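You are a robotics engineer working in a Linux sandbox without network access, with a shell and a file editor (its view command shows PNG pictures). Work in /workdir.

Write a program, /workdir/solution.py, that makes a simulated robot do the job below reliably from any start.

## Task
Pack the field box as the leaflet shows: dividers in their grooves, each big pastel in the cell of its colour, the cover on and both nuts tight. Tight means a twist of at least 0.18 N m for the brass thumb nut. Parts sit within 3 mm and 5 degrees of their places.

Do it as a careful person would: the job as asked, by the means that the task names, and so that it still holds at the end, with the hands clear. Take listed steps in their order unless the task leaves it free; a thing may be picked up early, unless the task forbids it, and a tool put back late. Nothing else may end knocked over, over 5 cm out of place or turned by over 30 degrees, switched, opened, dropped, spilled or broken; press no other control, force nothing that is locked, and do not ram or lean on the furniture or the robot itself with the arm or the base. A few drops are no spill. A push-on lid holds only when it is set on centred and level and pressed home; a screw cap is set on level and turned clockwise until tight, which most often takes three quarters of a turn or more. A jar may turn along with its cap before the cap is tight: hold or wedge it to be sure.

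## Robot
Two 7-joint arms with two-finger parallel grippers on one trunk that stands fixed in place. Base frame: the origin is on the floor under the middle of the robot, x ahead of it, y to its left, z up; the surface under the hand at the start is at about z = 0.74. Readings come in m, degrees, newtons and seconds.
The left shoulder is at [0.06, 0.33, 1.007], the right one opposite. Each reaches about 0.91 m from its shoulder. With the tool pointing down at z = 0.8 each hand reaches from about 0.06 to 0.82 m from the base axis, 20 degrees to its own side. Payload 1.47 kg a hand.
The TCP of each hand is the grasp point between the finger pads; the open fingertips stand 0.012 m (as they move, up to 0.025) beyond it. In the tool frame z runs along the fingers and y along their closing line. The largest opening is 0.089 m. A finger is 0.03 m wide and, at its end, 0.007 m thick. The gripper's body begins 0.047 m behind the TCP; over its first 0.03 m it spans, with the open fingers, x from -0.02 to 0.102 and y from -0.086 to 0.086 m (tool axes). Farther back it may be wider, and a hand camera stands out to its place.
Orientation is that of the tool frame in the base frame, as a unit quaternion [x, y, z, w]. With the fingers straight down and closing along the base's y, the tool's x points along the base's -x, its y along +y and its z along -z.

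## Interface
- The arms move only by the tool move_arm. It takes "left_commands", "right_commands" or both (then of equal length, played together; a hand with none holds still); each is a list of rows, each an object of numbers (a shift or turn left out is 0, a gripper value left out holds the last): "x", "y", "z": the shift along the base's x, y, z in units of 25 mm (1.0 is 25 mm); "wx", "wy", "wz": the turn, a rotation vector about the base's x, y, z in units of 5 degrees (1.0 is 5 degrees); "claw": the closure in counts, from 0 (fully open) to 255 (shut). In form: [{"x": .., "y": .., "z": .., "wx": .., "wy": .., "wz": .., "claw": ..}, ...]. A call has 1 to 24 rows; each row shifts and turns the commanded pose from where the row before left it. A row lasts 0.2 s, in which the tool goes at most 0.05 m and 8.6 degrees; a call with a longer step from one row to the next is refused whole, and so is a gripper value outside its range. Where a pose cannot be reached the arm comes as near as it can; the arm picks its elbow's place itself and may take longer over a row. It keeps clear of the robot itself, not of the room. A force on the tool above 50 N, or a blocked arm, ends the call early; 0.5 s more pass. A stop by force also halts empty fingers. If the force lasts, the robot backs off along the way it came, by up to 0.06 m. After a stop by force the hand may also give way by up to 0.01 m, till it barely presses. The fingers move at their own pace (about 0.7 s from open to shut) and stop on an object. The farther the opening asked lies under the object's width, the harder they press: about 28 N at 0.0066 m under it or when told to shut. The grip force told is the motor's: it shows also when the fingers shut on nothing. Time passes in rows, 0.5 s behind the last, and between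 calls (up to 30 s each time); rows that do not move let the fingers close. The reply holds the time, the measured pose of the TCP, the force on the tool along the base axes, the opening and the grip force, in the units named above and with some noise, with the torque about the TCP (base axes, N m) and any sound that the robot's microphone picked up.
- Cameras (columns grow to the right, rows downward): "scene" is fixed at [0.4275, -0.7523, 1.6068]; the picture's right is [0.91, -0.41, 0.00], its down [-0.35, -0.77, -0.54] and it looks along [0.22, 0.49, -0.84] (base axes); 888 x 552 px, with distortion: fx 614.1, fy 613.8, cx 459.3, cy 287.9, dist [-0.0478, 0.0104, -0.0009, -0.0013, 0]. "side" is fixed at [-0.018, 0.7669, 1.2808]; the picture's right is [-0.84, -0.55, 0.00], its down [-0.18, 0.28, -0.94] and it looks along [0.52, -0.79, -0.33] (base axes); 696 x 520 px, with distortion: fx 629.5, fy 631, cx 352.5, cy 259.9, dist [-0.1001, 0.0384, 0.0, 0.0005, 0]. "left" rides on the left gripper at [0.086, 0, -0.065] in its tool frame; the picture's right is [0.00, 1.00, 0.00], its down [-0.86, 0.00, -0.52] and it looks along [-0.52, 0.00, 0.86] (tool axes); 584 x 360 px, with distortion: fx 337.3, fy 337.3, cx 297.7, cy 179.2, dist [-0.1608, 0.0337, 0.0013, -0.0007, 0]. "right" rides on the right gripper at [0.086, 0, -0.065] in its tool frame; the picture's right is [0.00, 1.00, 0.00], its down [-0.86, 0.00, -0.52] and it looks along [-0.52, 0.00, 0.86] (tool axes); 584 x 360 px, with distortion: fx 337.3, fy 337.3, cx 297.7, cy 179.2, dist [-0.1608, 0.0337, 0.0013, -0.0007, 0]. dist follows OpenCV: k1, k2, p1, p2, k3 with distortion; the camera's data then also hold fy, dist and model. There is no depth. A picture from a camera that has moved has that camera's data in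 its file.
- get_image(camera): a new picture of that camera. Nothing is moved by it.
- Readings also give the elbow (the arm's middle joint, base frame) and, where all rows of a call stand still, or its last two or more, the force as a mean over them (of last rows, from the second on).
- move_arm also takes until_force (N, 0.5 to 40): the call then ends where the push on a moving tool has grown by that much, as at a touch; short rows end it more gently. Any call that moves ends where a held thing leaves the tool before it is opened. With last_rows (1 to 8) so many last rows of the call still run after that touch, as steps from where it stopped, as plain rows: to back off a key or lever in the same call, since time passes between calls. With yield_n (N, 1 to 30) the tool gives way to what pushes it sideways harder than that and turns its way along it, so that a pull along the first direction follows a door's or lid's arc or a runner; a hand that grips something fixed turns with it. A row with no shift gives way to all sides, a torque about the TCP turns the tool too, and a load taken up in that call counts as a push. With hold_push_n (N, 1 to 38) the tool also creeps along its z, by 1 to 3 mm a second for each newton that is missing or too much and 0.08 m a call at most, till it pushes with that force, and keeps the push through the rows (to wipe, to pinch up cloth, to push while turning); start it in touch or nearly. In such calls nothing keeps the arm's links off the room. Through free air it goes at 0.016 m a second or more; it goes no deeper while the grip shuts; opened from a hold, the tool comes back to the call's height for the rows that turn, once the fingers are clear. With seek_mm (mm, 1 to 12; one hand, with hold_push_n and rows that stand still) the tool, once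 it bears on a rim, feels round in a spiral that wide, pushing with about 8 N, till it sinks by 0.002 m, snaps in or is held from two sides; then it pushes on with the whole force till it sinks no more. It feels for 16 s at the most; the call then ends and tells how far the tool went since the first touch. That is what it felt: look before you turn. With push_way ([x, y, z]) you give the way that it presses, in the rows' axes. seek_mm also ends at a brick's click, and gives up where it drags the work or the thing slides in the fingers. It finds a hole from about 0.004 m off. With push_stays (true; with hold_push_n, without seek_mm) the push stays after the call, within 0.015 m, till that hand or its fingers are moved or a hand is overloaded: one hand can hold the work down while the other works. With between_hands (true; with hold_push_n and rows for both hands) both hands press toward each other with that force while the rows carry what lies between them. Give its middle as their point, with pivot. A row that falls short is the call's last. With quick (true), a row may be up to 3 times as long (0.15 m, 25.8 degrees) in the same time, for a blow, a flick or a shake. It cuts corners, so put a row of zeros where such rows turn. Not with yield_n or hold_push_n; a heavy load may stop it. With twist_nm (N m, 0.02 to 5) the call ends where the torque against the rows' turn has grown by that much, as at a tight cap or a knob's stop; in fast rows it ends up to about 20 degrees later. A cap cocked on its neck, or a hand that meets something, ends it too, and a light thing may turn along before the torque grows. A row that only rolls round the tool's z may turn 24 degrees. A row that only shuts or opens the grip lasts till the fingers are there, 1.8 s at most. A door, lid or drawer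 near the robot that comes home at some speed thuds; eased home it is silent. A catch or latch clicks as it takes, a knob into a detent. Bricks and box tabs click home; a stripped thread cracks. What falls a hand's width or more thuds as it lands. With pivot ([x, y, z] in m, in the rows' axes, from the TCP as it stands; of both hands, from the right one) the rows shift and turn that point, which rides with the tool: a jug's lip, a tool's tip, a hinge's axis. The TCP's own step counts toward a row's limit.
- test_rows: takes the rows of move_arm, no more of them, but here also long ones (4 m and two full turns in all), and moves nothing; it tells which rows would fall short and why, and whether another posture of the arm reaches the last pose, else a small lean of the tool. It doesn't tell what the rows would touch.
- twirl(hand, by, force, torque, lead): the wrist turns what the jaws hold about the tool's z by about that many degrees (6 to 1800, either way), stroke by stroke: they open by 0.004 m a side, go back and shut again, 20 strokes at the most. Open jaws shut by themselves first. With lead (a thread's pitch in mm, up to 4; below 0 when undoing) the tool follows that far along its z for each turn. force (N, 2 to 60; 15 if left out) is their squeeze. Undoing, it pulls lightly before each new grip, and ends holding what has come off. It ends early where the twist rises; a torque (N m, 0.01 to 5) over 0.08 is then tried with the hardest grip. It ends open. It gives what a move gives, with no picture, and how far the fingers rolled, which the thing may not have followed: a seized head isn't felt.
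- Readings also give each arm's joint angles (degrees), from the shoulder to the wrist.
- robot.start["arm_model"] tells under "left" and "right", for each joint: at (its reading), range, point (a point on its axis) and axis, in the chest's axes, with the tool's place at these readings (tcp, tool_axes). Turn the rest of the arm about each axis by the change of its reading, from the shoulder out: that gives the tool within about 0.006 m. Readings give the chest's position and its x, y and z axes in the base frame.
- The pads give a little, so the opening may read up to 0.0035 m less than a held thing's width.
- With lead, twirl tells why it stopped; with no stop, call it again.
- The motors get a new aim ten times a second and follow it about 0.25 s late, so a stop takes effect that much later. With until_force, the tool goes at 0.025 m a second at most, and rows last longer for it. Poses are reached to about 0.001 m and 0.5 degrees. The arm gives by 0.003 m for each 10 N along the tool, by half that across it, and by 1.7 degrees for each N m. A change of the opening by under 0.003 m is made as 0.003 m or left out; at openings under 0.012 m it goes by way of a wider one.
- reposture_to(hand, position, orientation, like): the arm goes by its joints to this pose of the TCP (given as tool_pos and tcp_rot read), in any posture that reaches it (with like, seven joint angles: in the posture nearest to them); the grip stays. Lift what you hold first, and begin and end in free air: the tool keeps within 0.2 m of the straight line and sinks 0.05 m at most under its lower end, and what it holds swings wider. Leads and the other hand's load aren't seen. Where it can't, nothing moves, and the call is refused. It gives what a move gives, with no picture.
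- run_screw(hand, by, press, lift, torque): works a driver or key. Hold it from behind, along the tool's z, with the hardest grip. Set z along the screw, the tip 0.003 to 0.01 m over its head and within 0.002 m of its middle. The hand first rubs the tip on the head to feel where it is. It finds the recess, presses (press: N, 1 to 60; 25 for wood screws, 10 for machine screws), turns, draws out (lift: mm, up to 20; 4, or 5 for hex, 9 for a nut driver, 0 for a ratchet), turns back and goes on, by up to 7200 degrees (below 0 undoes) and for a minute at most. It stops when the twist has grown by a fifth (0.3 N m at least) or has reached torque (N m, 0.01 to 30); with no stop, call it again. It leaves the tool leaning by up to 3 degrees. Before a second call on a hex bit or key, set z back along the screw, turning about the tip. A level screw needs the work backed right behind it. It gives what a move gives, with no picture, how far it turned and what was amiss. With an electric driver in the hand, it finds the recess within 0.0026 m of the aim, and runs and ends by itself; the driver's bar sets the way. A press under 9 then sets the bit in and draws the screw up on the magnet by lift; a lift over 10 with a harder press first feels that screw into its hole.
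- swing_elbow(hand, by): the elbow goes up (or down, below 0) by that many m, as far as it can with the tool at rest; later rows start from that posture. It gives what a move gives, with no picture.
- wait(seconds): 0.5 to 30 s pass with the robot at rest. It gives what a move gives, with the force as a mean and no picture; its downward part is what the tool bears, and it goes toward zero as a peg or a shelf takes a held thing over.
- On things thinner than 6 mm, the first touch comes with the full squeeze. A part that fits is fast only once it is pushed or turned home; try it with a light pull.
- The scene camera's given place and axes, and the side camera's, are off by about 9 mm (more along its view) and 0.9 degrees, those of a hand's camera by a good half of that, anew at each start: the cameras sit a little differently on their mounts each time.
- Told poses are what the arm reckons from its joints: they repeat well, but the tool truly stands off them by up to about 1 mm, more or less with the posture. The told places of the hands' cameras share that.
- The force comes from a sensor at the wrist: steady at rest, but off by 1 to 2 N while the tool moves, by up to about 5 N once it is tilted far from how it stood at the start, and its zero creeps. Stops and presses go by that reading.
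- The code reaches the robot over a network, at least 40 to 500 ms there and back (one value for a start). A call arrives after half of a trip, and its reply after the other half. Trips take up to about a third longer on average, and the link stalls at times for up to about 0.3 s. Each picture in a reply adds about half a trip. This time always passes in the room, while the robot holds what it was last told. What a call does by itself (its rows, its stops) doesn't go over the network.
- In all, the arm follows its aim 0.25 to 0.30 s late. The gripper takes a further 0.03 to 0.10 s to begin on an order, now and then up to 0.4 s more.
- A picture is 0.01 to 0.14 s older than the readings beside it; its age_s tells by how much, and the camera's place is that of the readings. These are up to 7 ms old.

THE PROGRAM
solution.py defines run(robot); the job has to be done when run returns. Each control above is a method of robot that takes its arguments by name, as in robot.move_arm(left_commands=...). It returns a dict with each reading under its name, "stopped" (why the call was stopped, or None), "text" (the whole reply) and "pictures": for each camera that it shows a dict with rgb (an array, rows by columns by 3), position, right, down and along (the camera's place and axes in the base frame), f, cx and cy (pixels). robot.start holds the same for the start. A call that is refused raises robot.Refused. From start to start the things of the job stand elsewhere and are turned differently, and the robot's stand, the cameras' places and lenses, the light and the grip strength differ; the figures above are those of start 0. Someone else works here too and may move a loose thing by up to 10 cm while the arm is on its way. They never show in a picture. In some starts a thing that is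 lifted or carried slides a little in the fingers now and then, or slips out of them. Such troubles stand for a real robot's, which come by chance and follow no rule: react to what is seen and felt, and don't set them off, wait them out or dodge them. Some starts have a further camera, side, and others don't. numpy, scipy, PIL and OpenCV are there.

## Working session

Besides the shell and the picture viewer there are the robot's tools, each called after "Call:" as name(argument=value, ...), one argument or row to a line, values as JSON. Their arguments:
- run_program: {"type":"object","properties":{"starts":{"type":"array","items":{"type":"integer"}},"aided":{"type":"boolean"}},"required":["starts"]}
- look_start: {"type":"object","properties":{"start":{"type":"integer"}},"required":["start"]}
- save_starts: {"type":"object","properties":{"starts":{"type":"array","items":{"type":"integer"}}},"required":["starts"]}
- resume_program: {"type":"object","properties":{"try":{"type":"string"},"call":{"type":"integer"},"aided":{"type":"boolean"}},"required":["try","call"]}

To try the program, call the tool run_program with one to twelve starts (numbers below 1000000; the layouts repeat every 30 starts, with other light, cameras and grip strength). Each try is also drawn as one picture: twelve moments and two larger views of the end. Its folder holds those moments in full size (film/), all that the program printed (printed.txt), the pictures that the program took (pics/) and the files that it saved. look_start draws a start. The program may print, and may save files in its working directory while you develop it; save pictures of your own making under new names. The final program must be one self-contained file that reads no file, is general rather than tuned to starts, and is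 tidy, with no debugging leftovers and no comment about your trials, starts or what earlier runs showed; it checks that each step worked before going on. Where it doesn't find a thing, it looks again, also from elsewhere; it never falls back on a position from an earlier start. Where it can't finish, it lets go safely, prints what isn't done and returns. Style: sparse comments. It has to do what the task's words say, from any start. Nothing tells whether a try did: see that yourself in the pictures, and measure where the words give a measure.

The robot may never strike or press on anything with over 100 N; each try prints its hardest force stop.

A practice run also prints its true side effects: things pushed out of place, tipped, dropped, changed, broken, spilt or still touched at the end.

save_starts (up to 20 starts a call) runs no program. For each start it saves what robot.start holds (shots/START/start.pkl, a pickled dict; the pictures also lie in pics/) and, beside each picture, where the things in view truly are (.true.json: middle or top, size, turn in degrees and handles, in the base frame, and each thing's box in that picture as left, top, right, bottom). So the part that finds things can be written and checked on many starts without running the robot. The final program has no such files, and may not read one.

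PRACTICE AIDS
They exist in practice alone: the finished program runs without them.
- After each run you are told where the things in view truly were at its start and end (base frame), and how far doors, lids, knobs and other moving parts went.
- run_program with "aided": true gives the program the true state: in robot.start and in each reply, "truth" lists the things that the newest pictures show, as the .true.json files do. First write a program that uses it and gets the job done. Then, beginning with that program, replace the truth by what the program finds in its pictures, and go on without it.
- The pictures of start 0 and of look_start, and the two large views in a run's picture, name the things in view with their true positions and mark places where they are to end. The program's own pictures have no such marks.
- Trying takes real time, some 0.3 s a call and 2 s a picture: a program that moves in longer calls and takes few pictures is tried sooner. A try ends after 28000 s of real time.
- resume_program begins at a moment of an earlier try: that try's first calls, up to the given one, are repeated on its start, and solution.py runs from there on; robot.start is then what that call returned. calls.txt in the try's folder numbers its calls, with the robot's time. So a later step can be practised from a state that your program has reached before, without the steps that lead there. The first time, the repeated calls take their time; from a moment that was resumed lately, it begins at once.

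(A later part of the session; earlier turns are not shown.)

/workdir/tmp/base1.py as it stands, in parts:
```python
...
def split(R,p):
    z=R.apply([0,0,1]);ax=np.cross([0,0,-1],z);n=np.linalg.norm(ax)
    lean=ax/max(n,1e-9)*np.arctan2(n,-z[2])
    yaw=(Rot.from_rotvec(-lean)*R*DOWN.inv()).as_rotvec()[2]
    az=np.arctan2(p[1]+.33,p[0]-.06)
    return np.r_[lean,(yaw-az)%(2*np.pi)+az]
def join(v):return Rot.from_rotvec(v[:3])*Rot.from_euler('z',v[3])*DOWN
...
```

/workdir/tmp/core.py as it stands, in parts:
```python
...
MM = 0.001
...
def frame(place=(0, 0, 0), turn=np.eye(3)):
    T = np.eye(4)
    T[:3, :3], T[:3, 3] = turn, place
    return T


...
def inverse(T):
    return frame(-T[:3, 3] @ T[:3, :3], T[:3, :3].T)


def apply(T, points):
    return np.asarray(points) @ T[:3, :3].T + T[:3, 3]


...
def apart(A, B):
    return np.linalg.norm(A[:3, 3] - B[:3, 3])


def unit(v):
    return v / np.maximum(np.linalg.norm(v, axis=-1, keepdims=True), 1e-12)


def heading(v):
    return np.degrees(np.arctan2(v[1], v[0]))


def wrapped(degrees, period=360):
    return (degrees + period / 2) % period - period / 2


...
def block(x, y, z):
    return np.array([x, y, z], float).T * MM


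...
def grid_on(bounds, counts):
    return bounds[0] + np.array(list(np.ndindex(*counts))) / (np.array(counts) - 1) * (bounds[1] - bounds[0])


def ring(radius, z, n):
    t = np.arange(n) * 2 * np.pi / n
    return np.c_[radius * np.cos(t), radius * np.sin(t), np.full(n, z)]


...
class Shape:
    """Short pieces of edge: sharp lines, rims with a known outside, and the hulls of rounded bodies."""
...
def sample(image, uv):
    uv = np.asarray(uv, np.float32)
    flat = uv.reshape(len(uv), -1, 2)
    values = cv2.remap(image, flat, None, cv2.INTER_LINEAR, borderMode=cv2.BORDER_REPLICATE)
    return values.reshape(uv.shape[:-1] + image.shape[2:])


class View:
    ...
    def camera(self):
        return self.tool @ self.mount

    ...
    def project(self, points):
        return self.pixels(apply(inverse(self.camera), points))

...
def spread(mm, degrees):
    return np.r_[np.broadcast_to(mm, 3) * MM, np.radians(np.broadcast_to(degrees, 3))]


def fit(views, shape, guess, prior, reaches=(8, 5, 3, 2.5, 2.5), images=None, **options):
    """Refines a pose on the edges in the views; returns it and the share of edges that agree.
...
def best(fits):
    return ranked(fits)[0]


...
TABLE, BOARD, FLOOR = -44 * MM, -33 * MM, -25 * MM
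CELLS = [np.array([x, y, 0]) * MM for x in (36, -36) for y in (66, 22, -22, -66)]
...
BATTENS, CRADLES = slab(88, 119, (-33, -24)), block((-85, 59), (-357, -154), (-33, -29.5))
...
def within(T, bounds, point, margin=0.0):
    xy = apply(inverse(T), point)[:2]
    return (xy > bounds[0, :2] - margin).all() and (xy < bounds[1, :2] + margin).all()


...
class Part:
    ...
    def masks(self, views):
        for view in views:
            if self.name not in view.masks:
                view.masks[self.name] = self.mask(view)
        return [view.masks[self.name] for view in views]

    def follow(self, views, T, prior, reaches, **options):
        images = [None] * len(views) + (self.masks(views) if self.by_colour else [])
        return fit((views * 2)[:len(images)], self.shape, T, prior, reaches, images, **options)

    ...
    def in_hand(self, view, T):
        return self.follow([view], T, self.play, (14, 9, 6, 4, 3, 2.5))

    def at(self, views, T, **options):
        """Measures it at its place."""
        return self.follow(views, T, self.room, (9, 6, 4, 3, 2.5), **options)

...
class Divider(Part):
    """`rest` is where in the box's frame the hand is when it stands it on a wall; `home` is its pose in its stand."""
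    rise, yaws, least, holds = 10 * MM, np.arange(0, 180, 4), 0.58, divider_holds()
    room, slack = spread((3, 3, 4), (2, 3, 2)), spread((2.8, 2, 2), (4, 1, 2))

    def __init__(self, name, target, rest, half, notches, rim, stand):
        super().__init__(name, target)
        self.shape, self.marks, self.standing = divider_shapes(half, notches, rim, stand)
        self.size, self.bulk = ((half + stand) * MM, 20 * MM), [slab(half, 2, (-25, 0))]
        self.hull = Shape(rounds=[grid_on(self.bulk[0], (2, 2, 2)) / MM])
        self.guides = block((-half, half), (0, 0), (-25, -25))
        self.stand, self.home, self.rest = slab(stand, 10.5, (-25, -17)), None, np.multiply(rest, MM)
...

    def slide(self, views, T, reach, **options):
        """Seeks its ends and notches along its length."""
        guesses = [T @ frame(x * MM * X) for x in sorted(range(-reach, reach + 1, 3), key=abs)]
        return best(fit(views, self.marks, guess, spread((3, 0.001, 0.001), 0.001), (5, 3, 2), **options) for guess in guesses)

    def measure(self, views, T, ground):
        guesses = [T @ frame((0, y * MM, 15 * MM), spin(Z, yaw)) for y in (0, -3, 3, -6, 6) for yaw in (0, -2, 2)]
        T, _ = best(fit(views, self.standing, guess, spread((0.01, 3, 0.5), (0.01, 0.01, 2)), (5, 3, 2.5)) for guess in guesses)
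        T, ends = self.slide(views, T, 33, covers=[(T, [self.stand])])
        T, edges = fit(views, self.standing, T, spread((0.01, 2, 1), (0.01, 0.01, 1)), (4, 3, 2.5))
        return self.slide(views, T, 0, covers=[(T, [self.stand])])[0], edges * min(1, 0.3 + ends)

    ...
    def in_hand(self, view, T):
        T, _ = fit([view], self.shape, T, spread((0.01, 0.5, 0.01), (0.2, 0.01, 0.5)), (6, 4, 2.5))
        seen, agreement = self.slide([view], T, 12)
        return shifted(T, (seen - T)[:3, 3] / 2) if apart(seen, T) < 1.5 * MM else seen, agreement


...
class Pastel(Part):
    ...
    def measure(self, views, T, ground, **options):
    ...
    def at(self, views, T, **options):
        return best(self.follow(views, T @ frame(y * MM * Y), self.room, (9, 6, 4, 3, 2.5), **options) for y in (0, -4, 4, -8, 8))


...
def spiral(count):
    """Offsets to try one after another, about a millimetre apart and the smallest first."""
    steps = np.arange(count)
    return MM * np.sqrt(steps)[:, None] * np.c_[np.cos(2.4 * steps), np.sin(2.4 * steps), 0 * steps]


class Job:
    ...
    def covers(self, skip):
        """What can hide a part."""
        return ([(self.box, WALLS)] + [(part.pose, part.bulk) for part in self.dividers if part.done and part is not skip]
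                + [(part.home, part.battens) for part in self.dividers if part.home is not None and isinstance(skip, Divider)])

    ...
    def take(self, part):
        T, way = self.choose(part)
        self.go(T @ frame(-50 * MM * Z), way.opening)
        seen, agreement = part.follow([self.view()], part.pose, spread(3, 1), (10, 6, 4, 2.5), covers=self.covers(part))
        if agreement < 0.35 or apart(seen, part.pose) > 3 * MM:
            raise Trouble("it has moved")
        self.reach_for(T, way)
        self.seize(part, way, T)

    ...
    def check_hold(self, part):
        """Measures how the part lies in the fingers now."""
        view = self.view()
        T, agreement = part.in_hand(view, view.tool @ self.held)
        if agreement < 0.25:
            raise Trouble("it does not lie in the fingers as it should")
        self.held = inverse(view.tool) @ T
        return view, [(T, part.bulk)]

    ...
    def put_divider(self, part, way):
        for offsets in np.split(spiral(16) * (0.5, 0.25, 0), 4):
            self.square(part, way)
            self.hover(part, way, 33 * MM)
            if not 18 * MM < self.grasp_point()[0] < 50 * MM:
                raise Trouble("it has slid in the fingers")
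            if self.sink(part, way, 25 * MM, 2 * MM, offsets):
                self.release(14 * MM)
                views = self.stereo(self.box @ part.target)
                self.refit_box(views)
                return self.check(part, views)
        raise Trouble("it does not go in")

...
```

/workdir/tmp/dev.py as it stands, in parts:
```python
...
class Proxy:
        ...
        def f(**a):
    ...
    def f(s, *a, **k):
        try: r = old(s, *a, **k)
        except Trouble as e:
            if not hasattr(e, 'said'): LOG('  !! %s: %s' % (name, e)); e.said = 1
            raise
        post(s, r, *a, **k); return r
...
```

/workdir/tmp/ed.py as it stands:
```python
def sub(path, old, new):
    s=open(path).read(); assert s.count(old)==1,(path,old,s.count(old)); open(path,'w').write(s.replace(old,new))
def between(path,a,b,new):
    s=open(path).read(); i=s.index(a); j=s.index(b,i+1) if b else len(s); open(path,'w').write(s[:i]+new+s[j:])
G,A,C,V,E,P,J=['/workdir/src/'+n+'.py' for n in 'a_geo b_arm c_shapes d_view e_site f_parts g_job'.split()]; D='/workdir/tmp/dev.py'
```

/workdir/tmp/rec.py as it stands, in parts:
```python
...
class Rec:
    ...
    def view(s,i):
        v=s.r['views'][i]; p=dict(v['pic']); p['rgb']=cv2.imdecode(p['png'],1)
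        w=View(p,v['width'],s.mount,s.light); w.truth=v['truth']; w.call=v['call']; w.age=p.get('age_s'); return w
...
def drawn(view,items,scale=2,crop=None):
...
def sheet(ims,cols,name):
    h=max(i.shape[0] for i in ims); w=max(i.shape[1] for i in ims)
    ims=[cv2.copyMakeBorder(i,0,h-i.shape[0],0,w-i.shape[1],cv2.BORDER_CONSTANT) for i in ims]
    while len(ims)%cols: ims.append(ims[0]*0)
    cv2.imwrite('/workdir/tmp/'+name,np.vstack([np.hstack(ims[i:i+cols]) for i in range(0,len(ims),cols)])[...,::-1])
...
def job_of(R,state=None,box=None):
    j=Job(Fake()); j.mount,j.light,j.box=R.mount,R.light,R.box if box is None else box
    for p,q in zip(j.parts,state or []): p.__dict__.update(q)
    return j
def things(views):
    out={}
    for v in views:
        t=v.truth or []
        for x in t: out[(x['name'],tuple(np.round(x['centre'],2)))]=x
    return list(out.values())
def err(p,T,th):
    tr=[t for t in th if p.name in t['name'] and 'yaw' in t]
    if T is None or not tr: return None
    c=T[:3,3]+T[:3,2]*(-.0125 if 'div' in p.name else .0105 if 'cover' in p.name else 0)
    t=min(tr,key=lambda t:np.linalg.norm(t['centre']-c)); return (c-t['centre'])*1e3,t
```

View /workdir/tmp/v1.png

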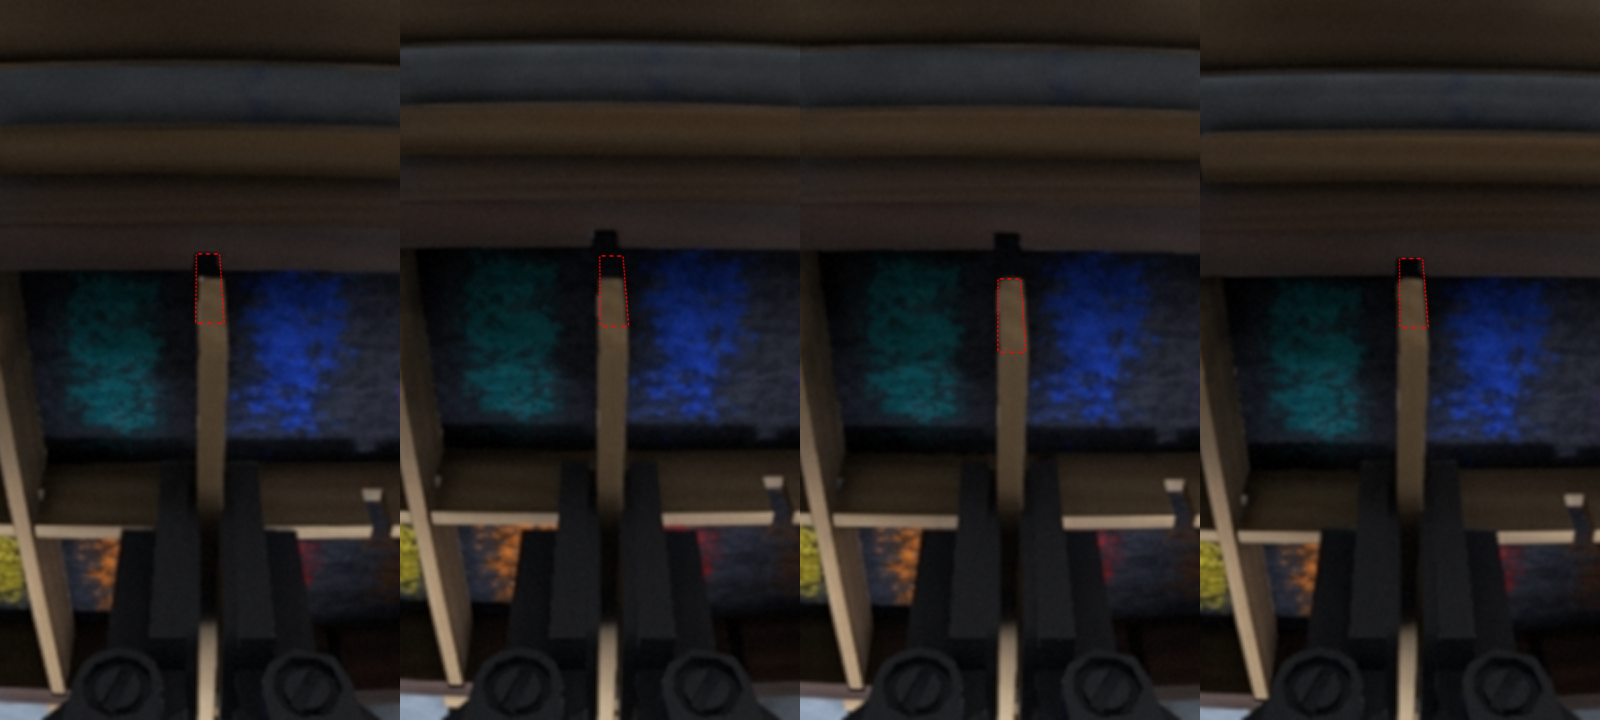

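```bash
cd /workdir/tmp; python3 - <<'E'
from ed import *
between(P,'    def slide(self','    def measure(self, views, T, ground):\n        guesses = [T @ frame((0, y','''    def slides(self, views, T, reach, **options):
        """Fits of its ends and notches, sought along its length."""
        guesses = [T @ frame(x * MM * X) for x in sorted(range(-reach, reach + 1, 3), key=abs)]
        return [fit(views, self.marks, guess, spread((3, 0.001, 0.001), 0.001), (5, 3, 2), **options) for guess in guesses]

    def slide(self, views, T, reach, **options):
        return best(self.slides(views, T, reach, **options))

    def evenness(self, view, T):
        """Whether the end that faces the camera is as light at its foot as halfway up; a groove behind it is not."""
        x = self.bulk[0][1, 0] / MM * np.sign(apply(inverse(T), view.camera[:3, 3])[0])
        foot, middle = (sample(view.image, view.project(apply(T, grid_on(block((x, x), (-1, 1), z), (2, 3, 4))))).mean()
                        for z in ((-23, -20), (-14, -8)))
        return min(1, foot / middle / 0.8)

''')
sub(P,'''        seen, agreement = self.slide([view], T, 12)
''','''        seen, agreement = best((S, share * self.evenness(view, S)) for S, share in self.slides([view], T, 12))
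''')
sub(P,'room, slack = spread((3, 3, 4), (2, 3, 2)), spread((2.8, 2, 2), (4, 1, 2))','room, slack = spread((3, 3, 4), (0.01, 3, 2)), spread((2.8, 2, 3), (999, 1.5, 2))')
sub(J,'''        for offsets in np.split(spiral(16) * (0.5, 0.25, 0), 4):''','''        offsets = spiral(17) * (0.5, 0.25, 0)
        for further in np.split(offsets[1:], 4):''')
sub(J,'25 * MM, 2 * MM, offsets):','25 * MM, 2 * MM, [offsets[0], *further]):')
E
cat > v3.py <<'E'
from rec import *
import glob
for run in sorted(glob.glob('/workdir/runs/02[0-3]_start*')):
    run=run.split('/')[-1]
    try: R=Rec(run)
    except Exception: continue
    j=job_of(R); out=[]
    for e in R.events:
        if e['kind']=='held' and 'div' in e['name']:
            p=j.long[0] if 'long' in e['name'] else j.shorts[0]; v=R.view(e['view'])
            r=err(p,e['T'],v.truth or [])
            if r is None or abs(r[0][2])>3: continue
            d=r[0]@e['T'][:3,0]
            res=[]
            for g in (0,-4,4,8,-8):
                T,q=p.in_hand(v,e['T']@frame((g-d)*MM*X)); res.append(err(p,T,v.truth)[0]@T[:3,0])
            out.append('%s%.1f>(%s) %.2f'%(e['name'][0],d,' '.join('%.1f'%x for x in res),q))
    print(run,' | '.join(out))
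E
python3 v3.py
```

```text
020_start3 l-0.8>(-0.2 -0.5 -0.5 -0.5 -0.5) 0.67 | s-0.5>(-0.2 -0.4 -0.4 -0.4 -0.4) 0.67 | s-0.2>(-0.3 -0.6 -0.6 -0.6 -0.6) 0.73 | s-0.2>(-0.2 -0.5 -0.5 -0.5 -0.5) 0.62
020_start4 l0.5>(0.2 0.8 0.5 -1.6 0.4) 0.80 | s1.6>(-0.0 -0.1 6.9 -0.1 -2.1) 0.47 | s1.4>(0.1 0.3 9.3 0.3 -10.6) 0.51 | s1.7>(0.0 0.0 7.9 0.0 -5.9) 0.51 | s1.6>(0.2 0.4 0.4 0.4 0.3) 0.72 | s1.6>(0.1 0.2 1.4 0.2 1.4) 0.50 | s2.3>(0.2 0.5 0.5 0.4 0.5) 0.66 | s2.4>(0.2 0.4 0.4 0.4 0.4) 0.63 | s1.8>(-0.2 -0.4 -0.5 -0.4 -0.5) 0.64 | s4.0>(0.1 0.2 0.2 0.2 0.2) 0.65 | s2.2>(0.0 0.1 0.1 0.1 0.1) 0.63 | s2.0>(-0.1 -0.3 -0.3 -0.3 -0.3) 0.62 | s1.0>(0.1 0.3 0.9 0.3 1.2) 0.76 | s0.7>(0.2 0.5 0.5 0.5 0.5) 0.77
021_start11 l-0.0>(-0.1 -0.2 -0.2 -0.2 -0.2) 0.83
021_start12 l-0.0>(-0.1 -0.1 -0.1 -0.1 -0.1) 0.64
021_start13 l0.1>(0.1 0.2 0.2 0.2 0.2) 0.83
021_start14 l0.4>(0.1 0.2 -2.5 0.2 0.2) 0.59
021_start15 l1.9>(-0.4 -0.7 -0.7 -0.7 -0.7) 0.68
021_start16 
021_start17 l2.0>(1.9 1.9 1.9 1.9 1.9) 0.94
021_start18 l0.0>(-0.1 -0.2 -0.1 -0.2 -0.2) 0.81
021_start4 l-0.1>(-0.3 -0.5 -0.5 -0.5 -0.5) 0.79
021_start6 l0.4>(-0.1 -0.2 -0.2 -0.2 -0.2) 0.83
021_start8 l-0.1>(-0.0 -0.1 -0.1 -0.1 -0.1) 0.90
021_start9 l-0.4>(-0.0 -0.1 -0.1 -0.1 -0.1) 0.72
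022_start2 l-0.8>(-0.5 -1.2 4.1 -1.2 -1.2) 0.71
022_start6 l-0.0>(-0.3 -0.6 -0.6 -0.6 -0.6) 0.88
022_start7 l-0.2>(-0.1 -0.1 -0.1 -0.1 -0.1) 0.92 | s0.3>(-0.5 -0.2 -1.1 -1.1 -1.1) 0.70 | s-0.5>(-1.6 -1.6 -1.6 -1.6 -1.6) 0.74
022_start8 l-0.5>(-0.2 -0.5 -0.5 -0.5 -0.5) 0.88 | s-0.1>(0.1 -0.2 0.1 0.2 0.2) 0.92 | s-0.7>(-0.4 -0.7 -0.7 -0.7 -0.7) 0.93
023_start0 l-0.7>(-0.4 -0.8 -0.8 -0.8 -0.8) 0.80 | s-0.6>(-0.5 -0.9 -0.9 -0.9 -0.9) 0.67 | s3.6>(-0.5 -0.9 -0.9 -0.9 -0.9) 0.66 | s3.9>(-0.1 -0.3 -0.3 -0.3 -0.3) 0.66 | s-0.9>(-0.4 -0.9 -0.9 -0.9 -0.9) 0.67 | s2.8>(-0.5 -1.0 -1.0 -1.0 -1.0) 0.67 | s-0.0>(-0.2 -0.5 -0.5 -0.5 -0.5) 0.77 | s-0.6>(-0.5 -0.9 -0.9 -0.9 -0.9) 0.64
023_start10 l-1.0>(-0.5 -1.0 -1.1 -1.0 -1.1) 0.86 | s0.1>(-0.1 -0.2 -0.2 -0.2 -0.2) 0.80 | s-0.6>(-0.2 -0.5 -0.4 -0.5 -0.5) 0.76 | s-0.5>(-0.4 -0.7 -0.8 -0.7 -0.7) 0.86
023_start19 l-0.2>(-0.0 -0.1 -0.1 -0.1 -0.1) 0.91 | s-0.1>(-0.1 -0.2 -0.2 -0.2 -0.2) 0.90 | s-0.4>(0.0 0.0 0.0 0.0 0.0) 0.89 | s-0.1>(-0.3 -0.7 -0.7 -0.7 -0.7) 0.86
023_start5 l-1.4>(-1.8 -1.7 -1.8 -1.7 -1.8) 0.84 | s-0.3>(-0.1 -0.3 -0.3 -0.3 -0.3) 0.80 | s0.4>(-0.1 -0.1 -0.1 -0.1 -0.1) 0.81 | s-0.1>(0.0 -0.0 -0.0 -0.0 -0.0) 0.74
```

```bash
cd /workdir/tmp; cat > v4.py <<'E'
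from rec import *
ims=[]
for run in ('023_start0','023_start5','023_start10','023_start19','020_start3'):
    R=Rec(run); j=job_of(R); out=[]
    for e in R.events:
        if e['kind']=='located' and e['view']+1<len(R.r['views']) and 'div' not in e['name']:
            p=[p for p in j.parts if p.name==e['name']][0]; v=R.view(e['view']+1)
            if v.width>.06 and 'cover' not in p.name or v.width<.026: continue
            T,q=p.follow([v],e['T'],spread(3,1),(10,6,4,2.5))
            bad=q<.35 or apart(T,e['T'])>.003
            out.append('%s %.2f %s%s'%(p.name[:3],q,np.round((T-e['T'])[:3,3]*1e3,1),'!!'*int(bad)))
            if bad and len(ims)<30 and (run,p.name) not in [i[0] for i in ims]:
                c=np.int32(v.project(T[:3,3])); crop=(c[0]-70,max(c[1]-90,0),c[0]+70,c[1]+90)
                ims.append(((run,p.name),np.hstack([drawn(v,[(p.shape,e['T'],(0,255,0)),(p.shape,T,(255,0,0))],2,crop),cv2.resize(np.uint8(p.masks([v])[0]*255)[crop[1]:crop[3],crop[0]:crop[2]],None,fx=2,fy=2)[...,None].repeat(3,2)])))
    print(run,' | '.join(out))
sheet([i[1] for i in ims],2,'v1.png')
E
python3 v4.py
```

```text
023_start0 gre 0.71 [-0.4  0.8 -0.8] | tea 0.74 [-0.3  0.4 -2.3] | blu 0.86 [-0.2 -0.1 -1.1] | pur 0.83 [-0.6 -0.1 -2.4] | yel 0.60 [-0.2 -0.5 -1. ] | ora 0.74 [0.3 0.  0.8] | red 0.71 [0.  0.1 0.2] | bro 0.55 [-0.5 -0.1 -3. ]!! | bro 0.60 [-0.9 -0.2 -3.2]!! | bro 0.64 [-0.9 -0.5 -3.9]!! | bro 0.61 [-1.1 -0.4 -4. ]!! | bro 0.60 [-1.2 -0.4 -3. ]!! | bro 0.63 [-0.6 -0.5 -2.4]
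023_start5 gre 0.89 [ 0.7  0.2 -0.2] | gre 0.77 [ 0.1 -0.8 -1.3] | tea 0.76 [-0.4  0.  -1.4] | blu 0.85 [-0.  -0.3 -0.5] | pur 0.83 [-0.5 -0.3 -2.2] | yel 0.59 [-0.2 -0.2 -0.6] | ora 0.78 [ 0.2 -0.6 -2.6] | red 0.80 [-0.1 -0.  -0.4] | bro 0.63 [-0.9 -0.1 -2. ]
023_start10 gre 0.81 [ 0.   0.7 -2.2] | tea 0.74 [-0.6  0.2 -2.5] | blu 0.85 [-0.4 -0.5 -1.2] | pur 0.80 [-0.7 -0.2 -2.4] | yel 0.64 [ 0.2 -0.   0.8] | ora 0.65 [ 0.1 -0.  -1.1] | ora 0.79 [ 0.3 -0.3 -3.4]!! | ora 0.77 [ 0.1  2.2 -3.8]!! | ora 0.72 [ 0.  -0.1 -2.2] | red 0.75 [-0.5  0.3 -0.8] | bro 0.67 [-1.5 -0.  -4.5]!! | bro 0.62 [-0.6  0.1 -3.4]!! | bro 0.62 [-0.6 -0.3 -3.4]!! | bro 0.58 [-0.2 -0.2 -3.7]!! | bro 0.61 [-0.8  0.  -3.1]!! | bro 0.59 [-0.5 -0.2 -2.2]
023_start19 gre 0.74 [ 0.  -0.1 -3.6]!! | gre 0.74 [ 0.2  0.2 -2.8] | tea 0.74 [-0.2  0.2 -2.7] | blu 0.83 [-0.1 -0.  -0.5] | pur 0.83 [-0.7  0.1 -2.3] | yel 0.63 [-0.5  0.1 -1.2] | ora 0.79 [-0.1  0.  -2.2] | red 0.76 [-0.1  0.2 -0.4] | bro 0.64 [-0.6  0.8 -1.3]
020_start3 gre 0.72 [-0.8  1.3 -2.3] | tea 0.75 [ 0.   0.2 -2.2] | blu 0.85 [ 0.  -0.3 -0.1] | blu 0.72 [0.2 0.8 1.7] | pur 0.84 [-0.6  0.2 -2.4] | yel 0.84 [-0.6 -0.5 -2.3] | ora 0.84 [0.  0.1 1. ] | red 0.67 [ 0.3 -0.1 -1. ] | bro 0.64 [-0.1 -0.3 -2.7] | cov 0.19 [-1.3  0.1  0.3]!! | cov 0.86 [-0.1 -0.3  0.2] | nut 0.88 [-0.1 -0.1 -0.1] | nut 0.95 [0.5 0.1 0.5] | nut 0.85 [ 0.1 -0.2  0.5] | nut 0.97 [0.8 0.5 1. ]
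```

View /workdir/tmp/v1.png

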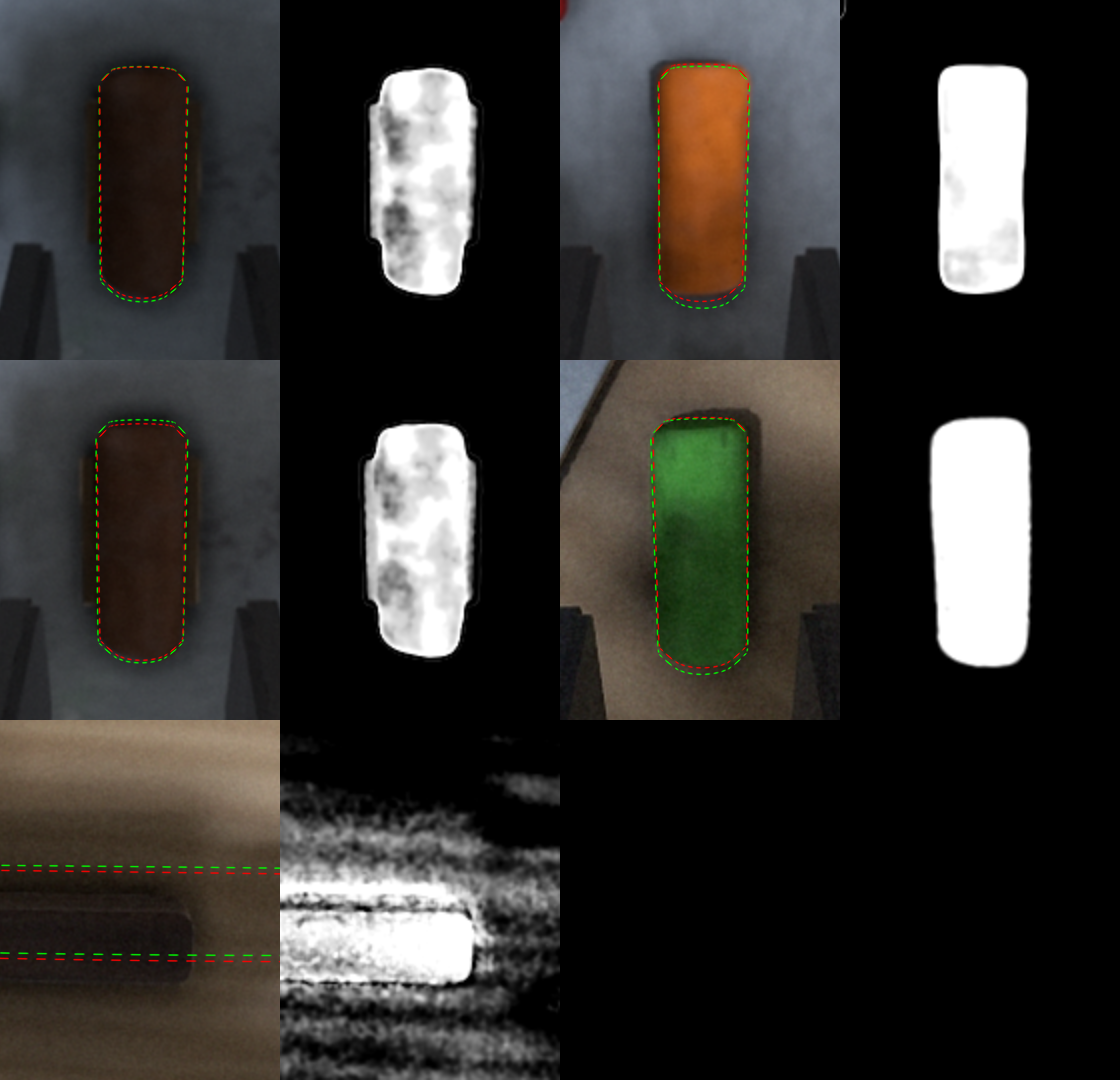

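```bash
cd /workdir/tmp; python3 - <<'E'
from ed import *
sub(J,'''        seen, agreement = part.follow([self.view()], part.pose, spread(3, 1), (10, 6, 4, 2.5), covers=self.covers(part))
        if agreement < 0.35 or apart(seen, part.pose) > 3 * MM:''','''        view = self.view()
        seen, agreement = part.follow([view], part.pose, spread(3, 1), (10, 6, 4, 2.5), covers=self.covers(part))
        ray = unit((part.pose - view.camera)[:3, 3])
        if agreement < 0.35 or np.linalg.norm(np.cross((seen - part.pose)[:3, 3], ray)) > 3 * MM:''')
E
cat > v5.py <<'E'
from rec import *
import os
def cases():
    out=[]
    for run in ('023_start0','023_start5','023_start10','023_start19'):
        R=Rec(run); j=job_of(R)
        for e in R.events:
            if e['kind']=='placed' and 'pastel' in e['name'] and e['T'] is not None:
                vs=[R.view(e['view']-1),R.view(e['view'])]; th=things(vs)
                p=[p for p in j.parts if p.name==e['name']][0]
                t=[t for t in th if t['name'].endswith(p.name)]
                if not t: continue
                t=t[-1]; loc=apply(inverse(e['box']),e['T'][:3,3]); cell=min(CELLS,key=lambda c:np.linalg.norm((c-loc)[:2]))
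                out.append(dict(run=run,p=p,views=vs,T=e['T'],box=e['box'],cell=cell,t=t,th=th,target=e['box']@frame(cell+(FLOOR+p.rise)*Z)))
    return out
BX={'023_start0':730.4,'023_start5':730.9,'023_start10':680.8,'023_start19':730.5}
if __name__=='__main__':
    C=cases(); import matplotlib; matplotlib.use('Agg'); import matplotlib.pyplot as plt
    for c in C[:2]: print(c['t'],[t for t in c['th'] if 'box' in t['name']])
E
python3 v5.py 2>&1 | tail -5; python3 -c "import matplotlib" ; cat > v6.py <<'E'
from v5 import *
C=cases(); ims=[]
seen=set()
for c in C:
    k=(c['run'],c['p'].name)
    if k in seen: continue
    seen.add(k)
    T=c['T'].copy(); T[0,3]=c['t']['centre'][0]
    g=np.stack(np.meshgrid(np.arange(38,-38,-.4),np.arange(10,-10,-.4),[8.],indexing='ij'),-1)[:,:,0]*MM
    row=[]
    for v in c['views']:
        im=sample(v.rgb,v.project(apply(T,g))); im=np.uint8(255*(im/255)**.6); im[[int((38-30)/.4),int((38+30)/.4)],::4]=255; row.append(im)
    ims.append(cv2.resize(np.hstack(row+[row[0][:,:6]*0+255]),None,fx=1.8,fy=1.8))
sheet(ims,8,'v1.png')
E
python3 v6.py
```

```text
Traceback (most recent call last):
  File "/workdir/tmp/v5.py", line 18, in <module>
    C=cases(); import matplotlib; matplotlib.use('Agg'); import matplotlib.pyplot as plt
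               ^^^^^^^^^^^^^^^^^
ModuleNotFoundError: No module named 'matplotlib'Traceback (most recent call last):
  File "<string>", line 1, in <module>
    import matplotlib
ModuleNotFoundError: No module named 'matplotlib'
```

View /workdir/tmp/v1.png

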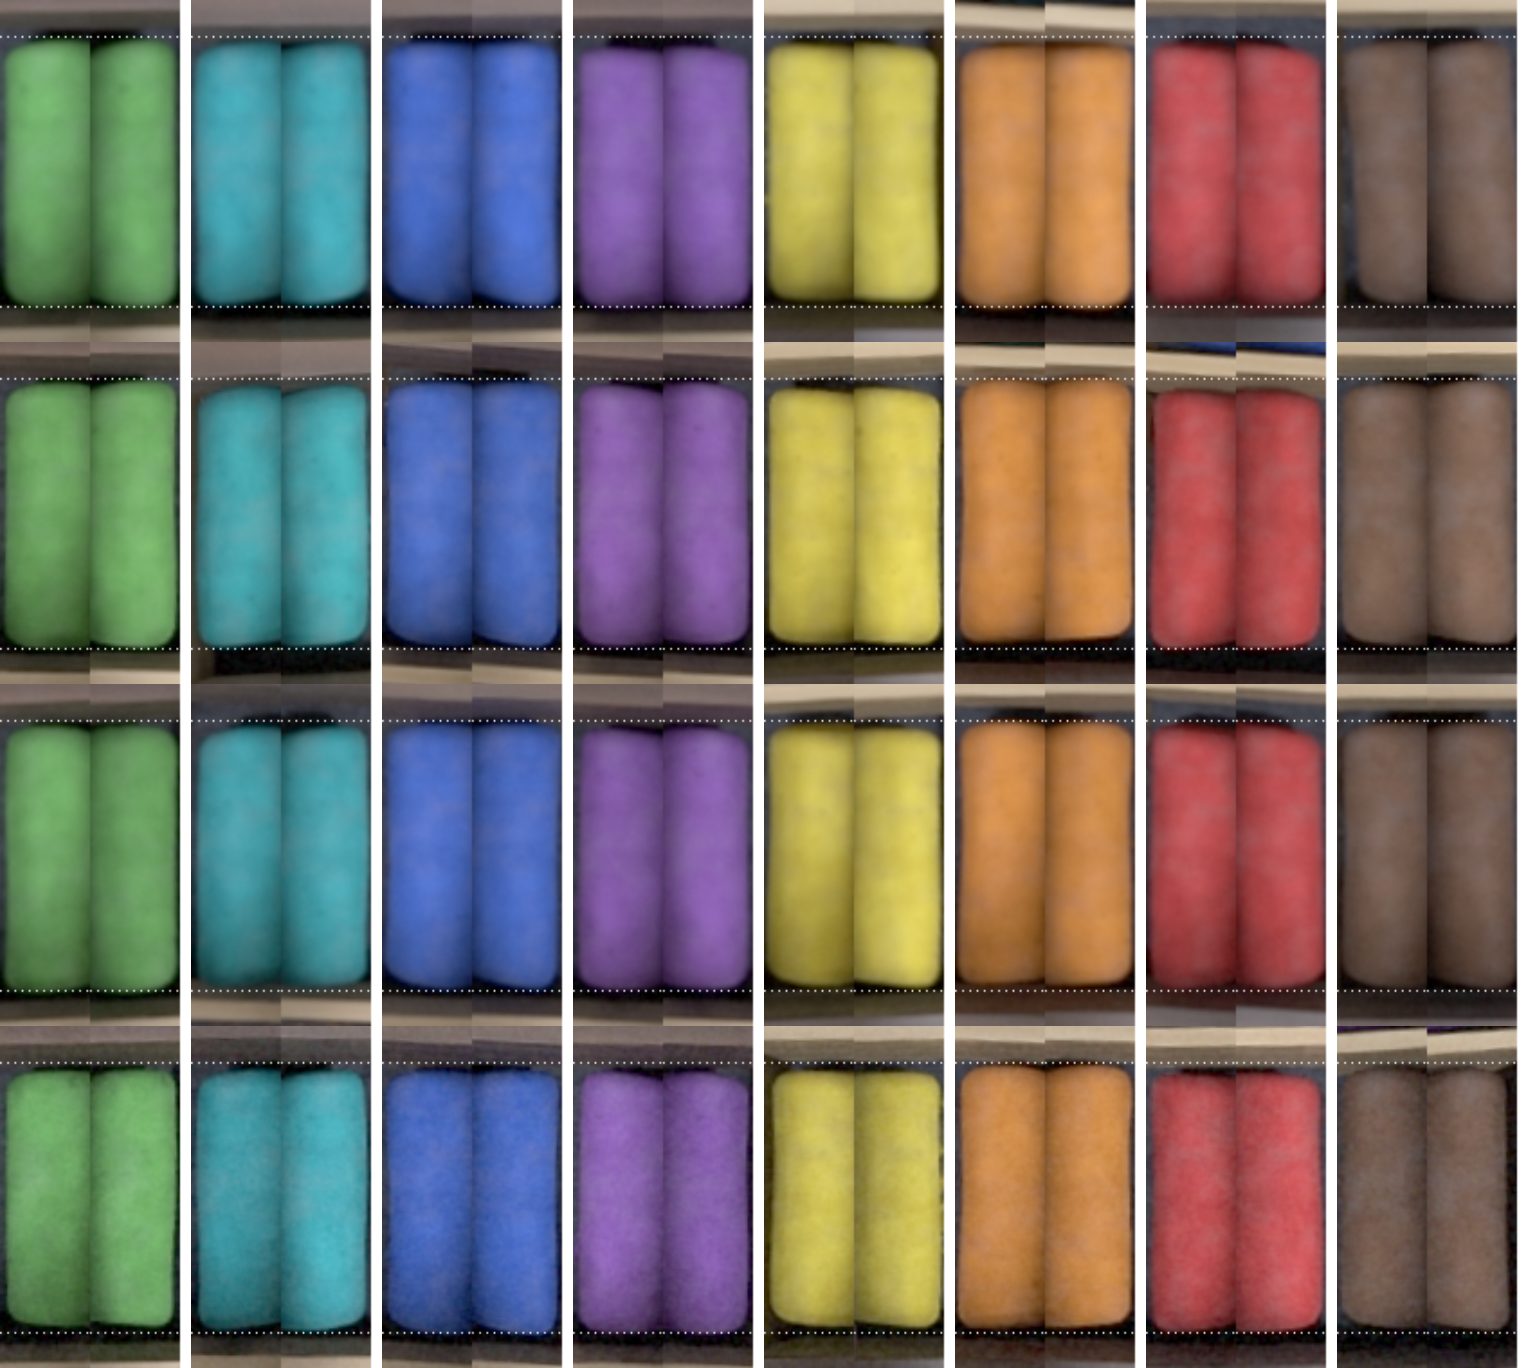

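```bash
cd /workdir/tmp; cat > v7.py <<'E'
from v5 import *
C=cases()
L=[]
for run in ('023_start0','023_start5','023_start10','023_start19'):
    R=Rec(run); j=job_of(R)
    for e in R.events:
        if e['kind']=='located' and 'pastel' in e['name'] and not within(e['box'],BATTENS,e['T'][:3,3]) and (run,e['name']) not in [(l[0],l[1].name) for l in L]:
            L.append((run,[p for p in j.parts if p.name==e['name']][0],[R.view(e['view']-1),R.view(e['view'])],e['T'],j))
def shape(rings,top):
    P=np.concatenate([ring(r,s*x,24) for r,x in rings for s in (1,-1)])[:,[2,0,1]]; P[:,2]=np.minimum(P[:,2],top); return Shape(rounds=[P],spacing=3)
for rings,top in ((((11.2,26.5),(8.2,29.7)),12),(((11.2,25.5),(8.2,28.7)),12),(((11.1,26),(10,28),(7.5,29)),12),(((11,26),(8,29)),10),(((11,25),(9.7,27.8),(7,29)),10),(((10.8,25.5),(8,28.5)),12)):
    Pastel.shape=shape(rings,top); E=[]
    for c in C:
        T,q=c['p'].at(c['views'],c['target']); E.append([(T[0,3]-c['t']['centre'][0])*1e3,(T[1,3]-c['t']['centre'][1])*1e3,wrapped(heading(T[:3,0])-c['t']['yaw'],180),q,c['t']['centre'][0]*1e3-BX[c['run']]-c['cell'][0]*1e3])
    E=np.array(E); runs=np.array([c['run'] for c in C]); m=[E[runs==r,:2].mean(0) for r in BX]
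    for r,k in zip(BX,m): E[runs==r,:2]-=k
    K=[]
    for run,p,vs,T0,j in L:
        T,q=p.measure(vs,T0,j.ground); K.append(((err(p,T,things(vs))[0])@T[:3,0],q))
    K=np.array(K)
    print(rings,top,'mean',np.round(m,1).tolist(),'sd',E[:,:3].std(0).round(2),'max',np.abs(E[:,:3]).max(0).round(1),'q %.2f min %.2f'%(E[:,3].mean(),E[:,3].min()),'slope %.2f'%np.polyfit(E[:,4],E[:,0],1)[0],'| loc sd %.2f max %.1f q %.2f'%(K[:,0].std(),np.abs(K[:,0]).max(),K[:,1].mean()),flush=True)
E=[]
for c in C:
    T=c['T']; xs=np.arange(-37,37.1,.25); g=np.stack(np.meshgrid(xs,np.linspace(-5,5,7),[7.],indexing='ij'),-1)[:,:,0]*MM
    rgb=np.mean([sample(v.image/v.light[0],v.project(apply(T,g))).mean(1) for v in c['views']],0)
    ch=rgb-rgb.mean(1,keepdims=True); pr=ch@unit(np.median(ch,0)); f=pr[:-6]-pr[6:]; x=xs[3:-3]
    a=x[x>22][f[x>22].argmax()]; b=x[x<-22][f[x<-22].argmin()]
    E.append([(T[0,3]-c['t']['centre'][0])*1e3+(a+b)/2,a-b])
E=np.array(E)
print([E[runs==r,0].mean().round(2) for r in BX],[E[runs==r,0].std().round(2) for r in BX],E[:,1].mean(),E[:,1].std(),np.abs(E[:,0]).max())
E
OMP_NUM_THREADS=1 python3 v7.py
```

```text
((11.2, 26.5), (8.2, 29.7)) 12 mean [[-0.4, -0.0], [-0.5, 1.1], [-0.2, 0.7], [-0.4, -0.7]] sd [0.71 0.56 0.78] max [1.5 3.1 3.9] q 0.58 min 0.45 slope -0.29 | loc sd 0.68 max 3.0 q 0.67
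((11.2, 25.5), (8.2, 28.7)) 12 mean [[-0.9, -0.0], [-0.5, 1.1], [-0.2, 0.7], [-0.5, -0.6]] sd [0.57 0.44 0.73] max [1.4 1.8 3.9] q 0.62 min 0.49 slope -0.17 | loc sd 0.63 max 1.8 q 0.70
((11.1, 26), (10, 28), (7.5, 29)) 12 mean [[-0.9, -0.0], [-0.6, 1.1], [-0.2, 0.7], [-0.5, -0.6]] sd [0.51 0.44 0.81] max [1.4 1.8 4. ] q 0.62 min 0.50 slope -0.16 | loc sd 0.58 max 2.0 q 0.71
((11, 26), (8, 29)) 10 mean [[-0.9, -0.1], [-0.6, 1.1], [-0.2, 0.7], [-0.5, -0.7]] sd [0.52 0.4  0.68] max [1.3 1.5 2. ] q 0.62 min 0.51 slope -0.19 | loc sd 0.58 max 2.2 q 0.69
((11, 25), (9.7, 27.8), (7, 29)) 10 mean [[-1.0, -0.1], [-0.5, 1.1], [-0.2, 0.7], [-0.5, -0.6]] sd [0.54 0.44 0.79] max [1.3 1.6 3.8] q 0.63 min 0.49 slope -0.18 | loc sd 0.57 max 1.9 q 0.68
((10.8, 25.5), (8, 28.5)) 12 mean [[-0.8, 0.0], [-0.5, 1.1], [-0.2, 0.7], [-0.5, -0.7]] sd [0.6  0.49 0.93] max [1.4 2.  5.1] q 0.62 min 0.46 slope -0.19 | loc sd 0.70 max 1.9 q 0.62
[np.float64(-0.57), np.float64(-0.47), np.float64(-0.25), np.float64(-0.27)] [np.float64(1.07), np.float64(0.67), np.float64(0.51), np.float64(1.05)] 57.5186170212766 1.4385642968967434 3.825666902552924
```

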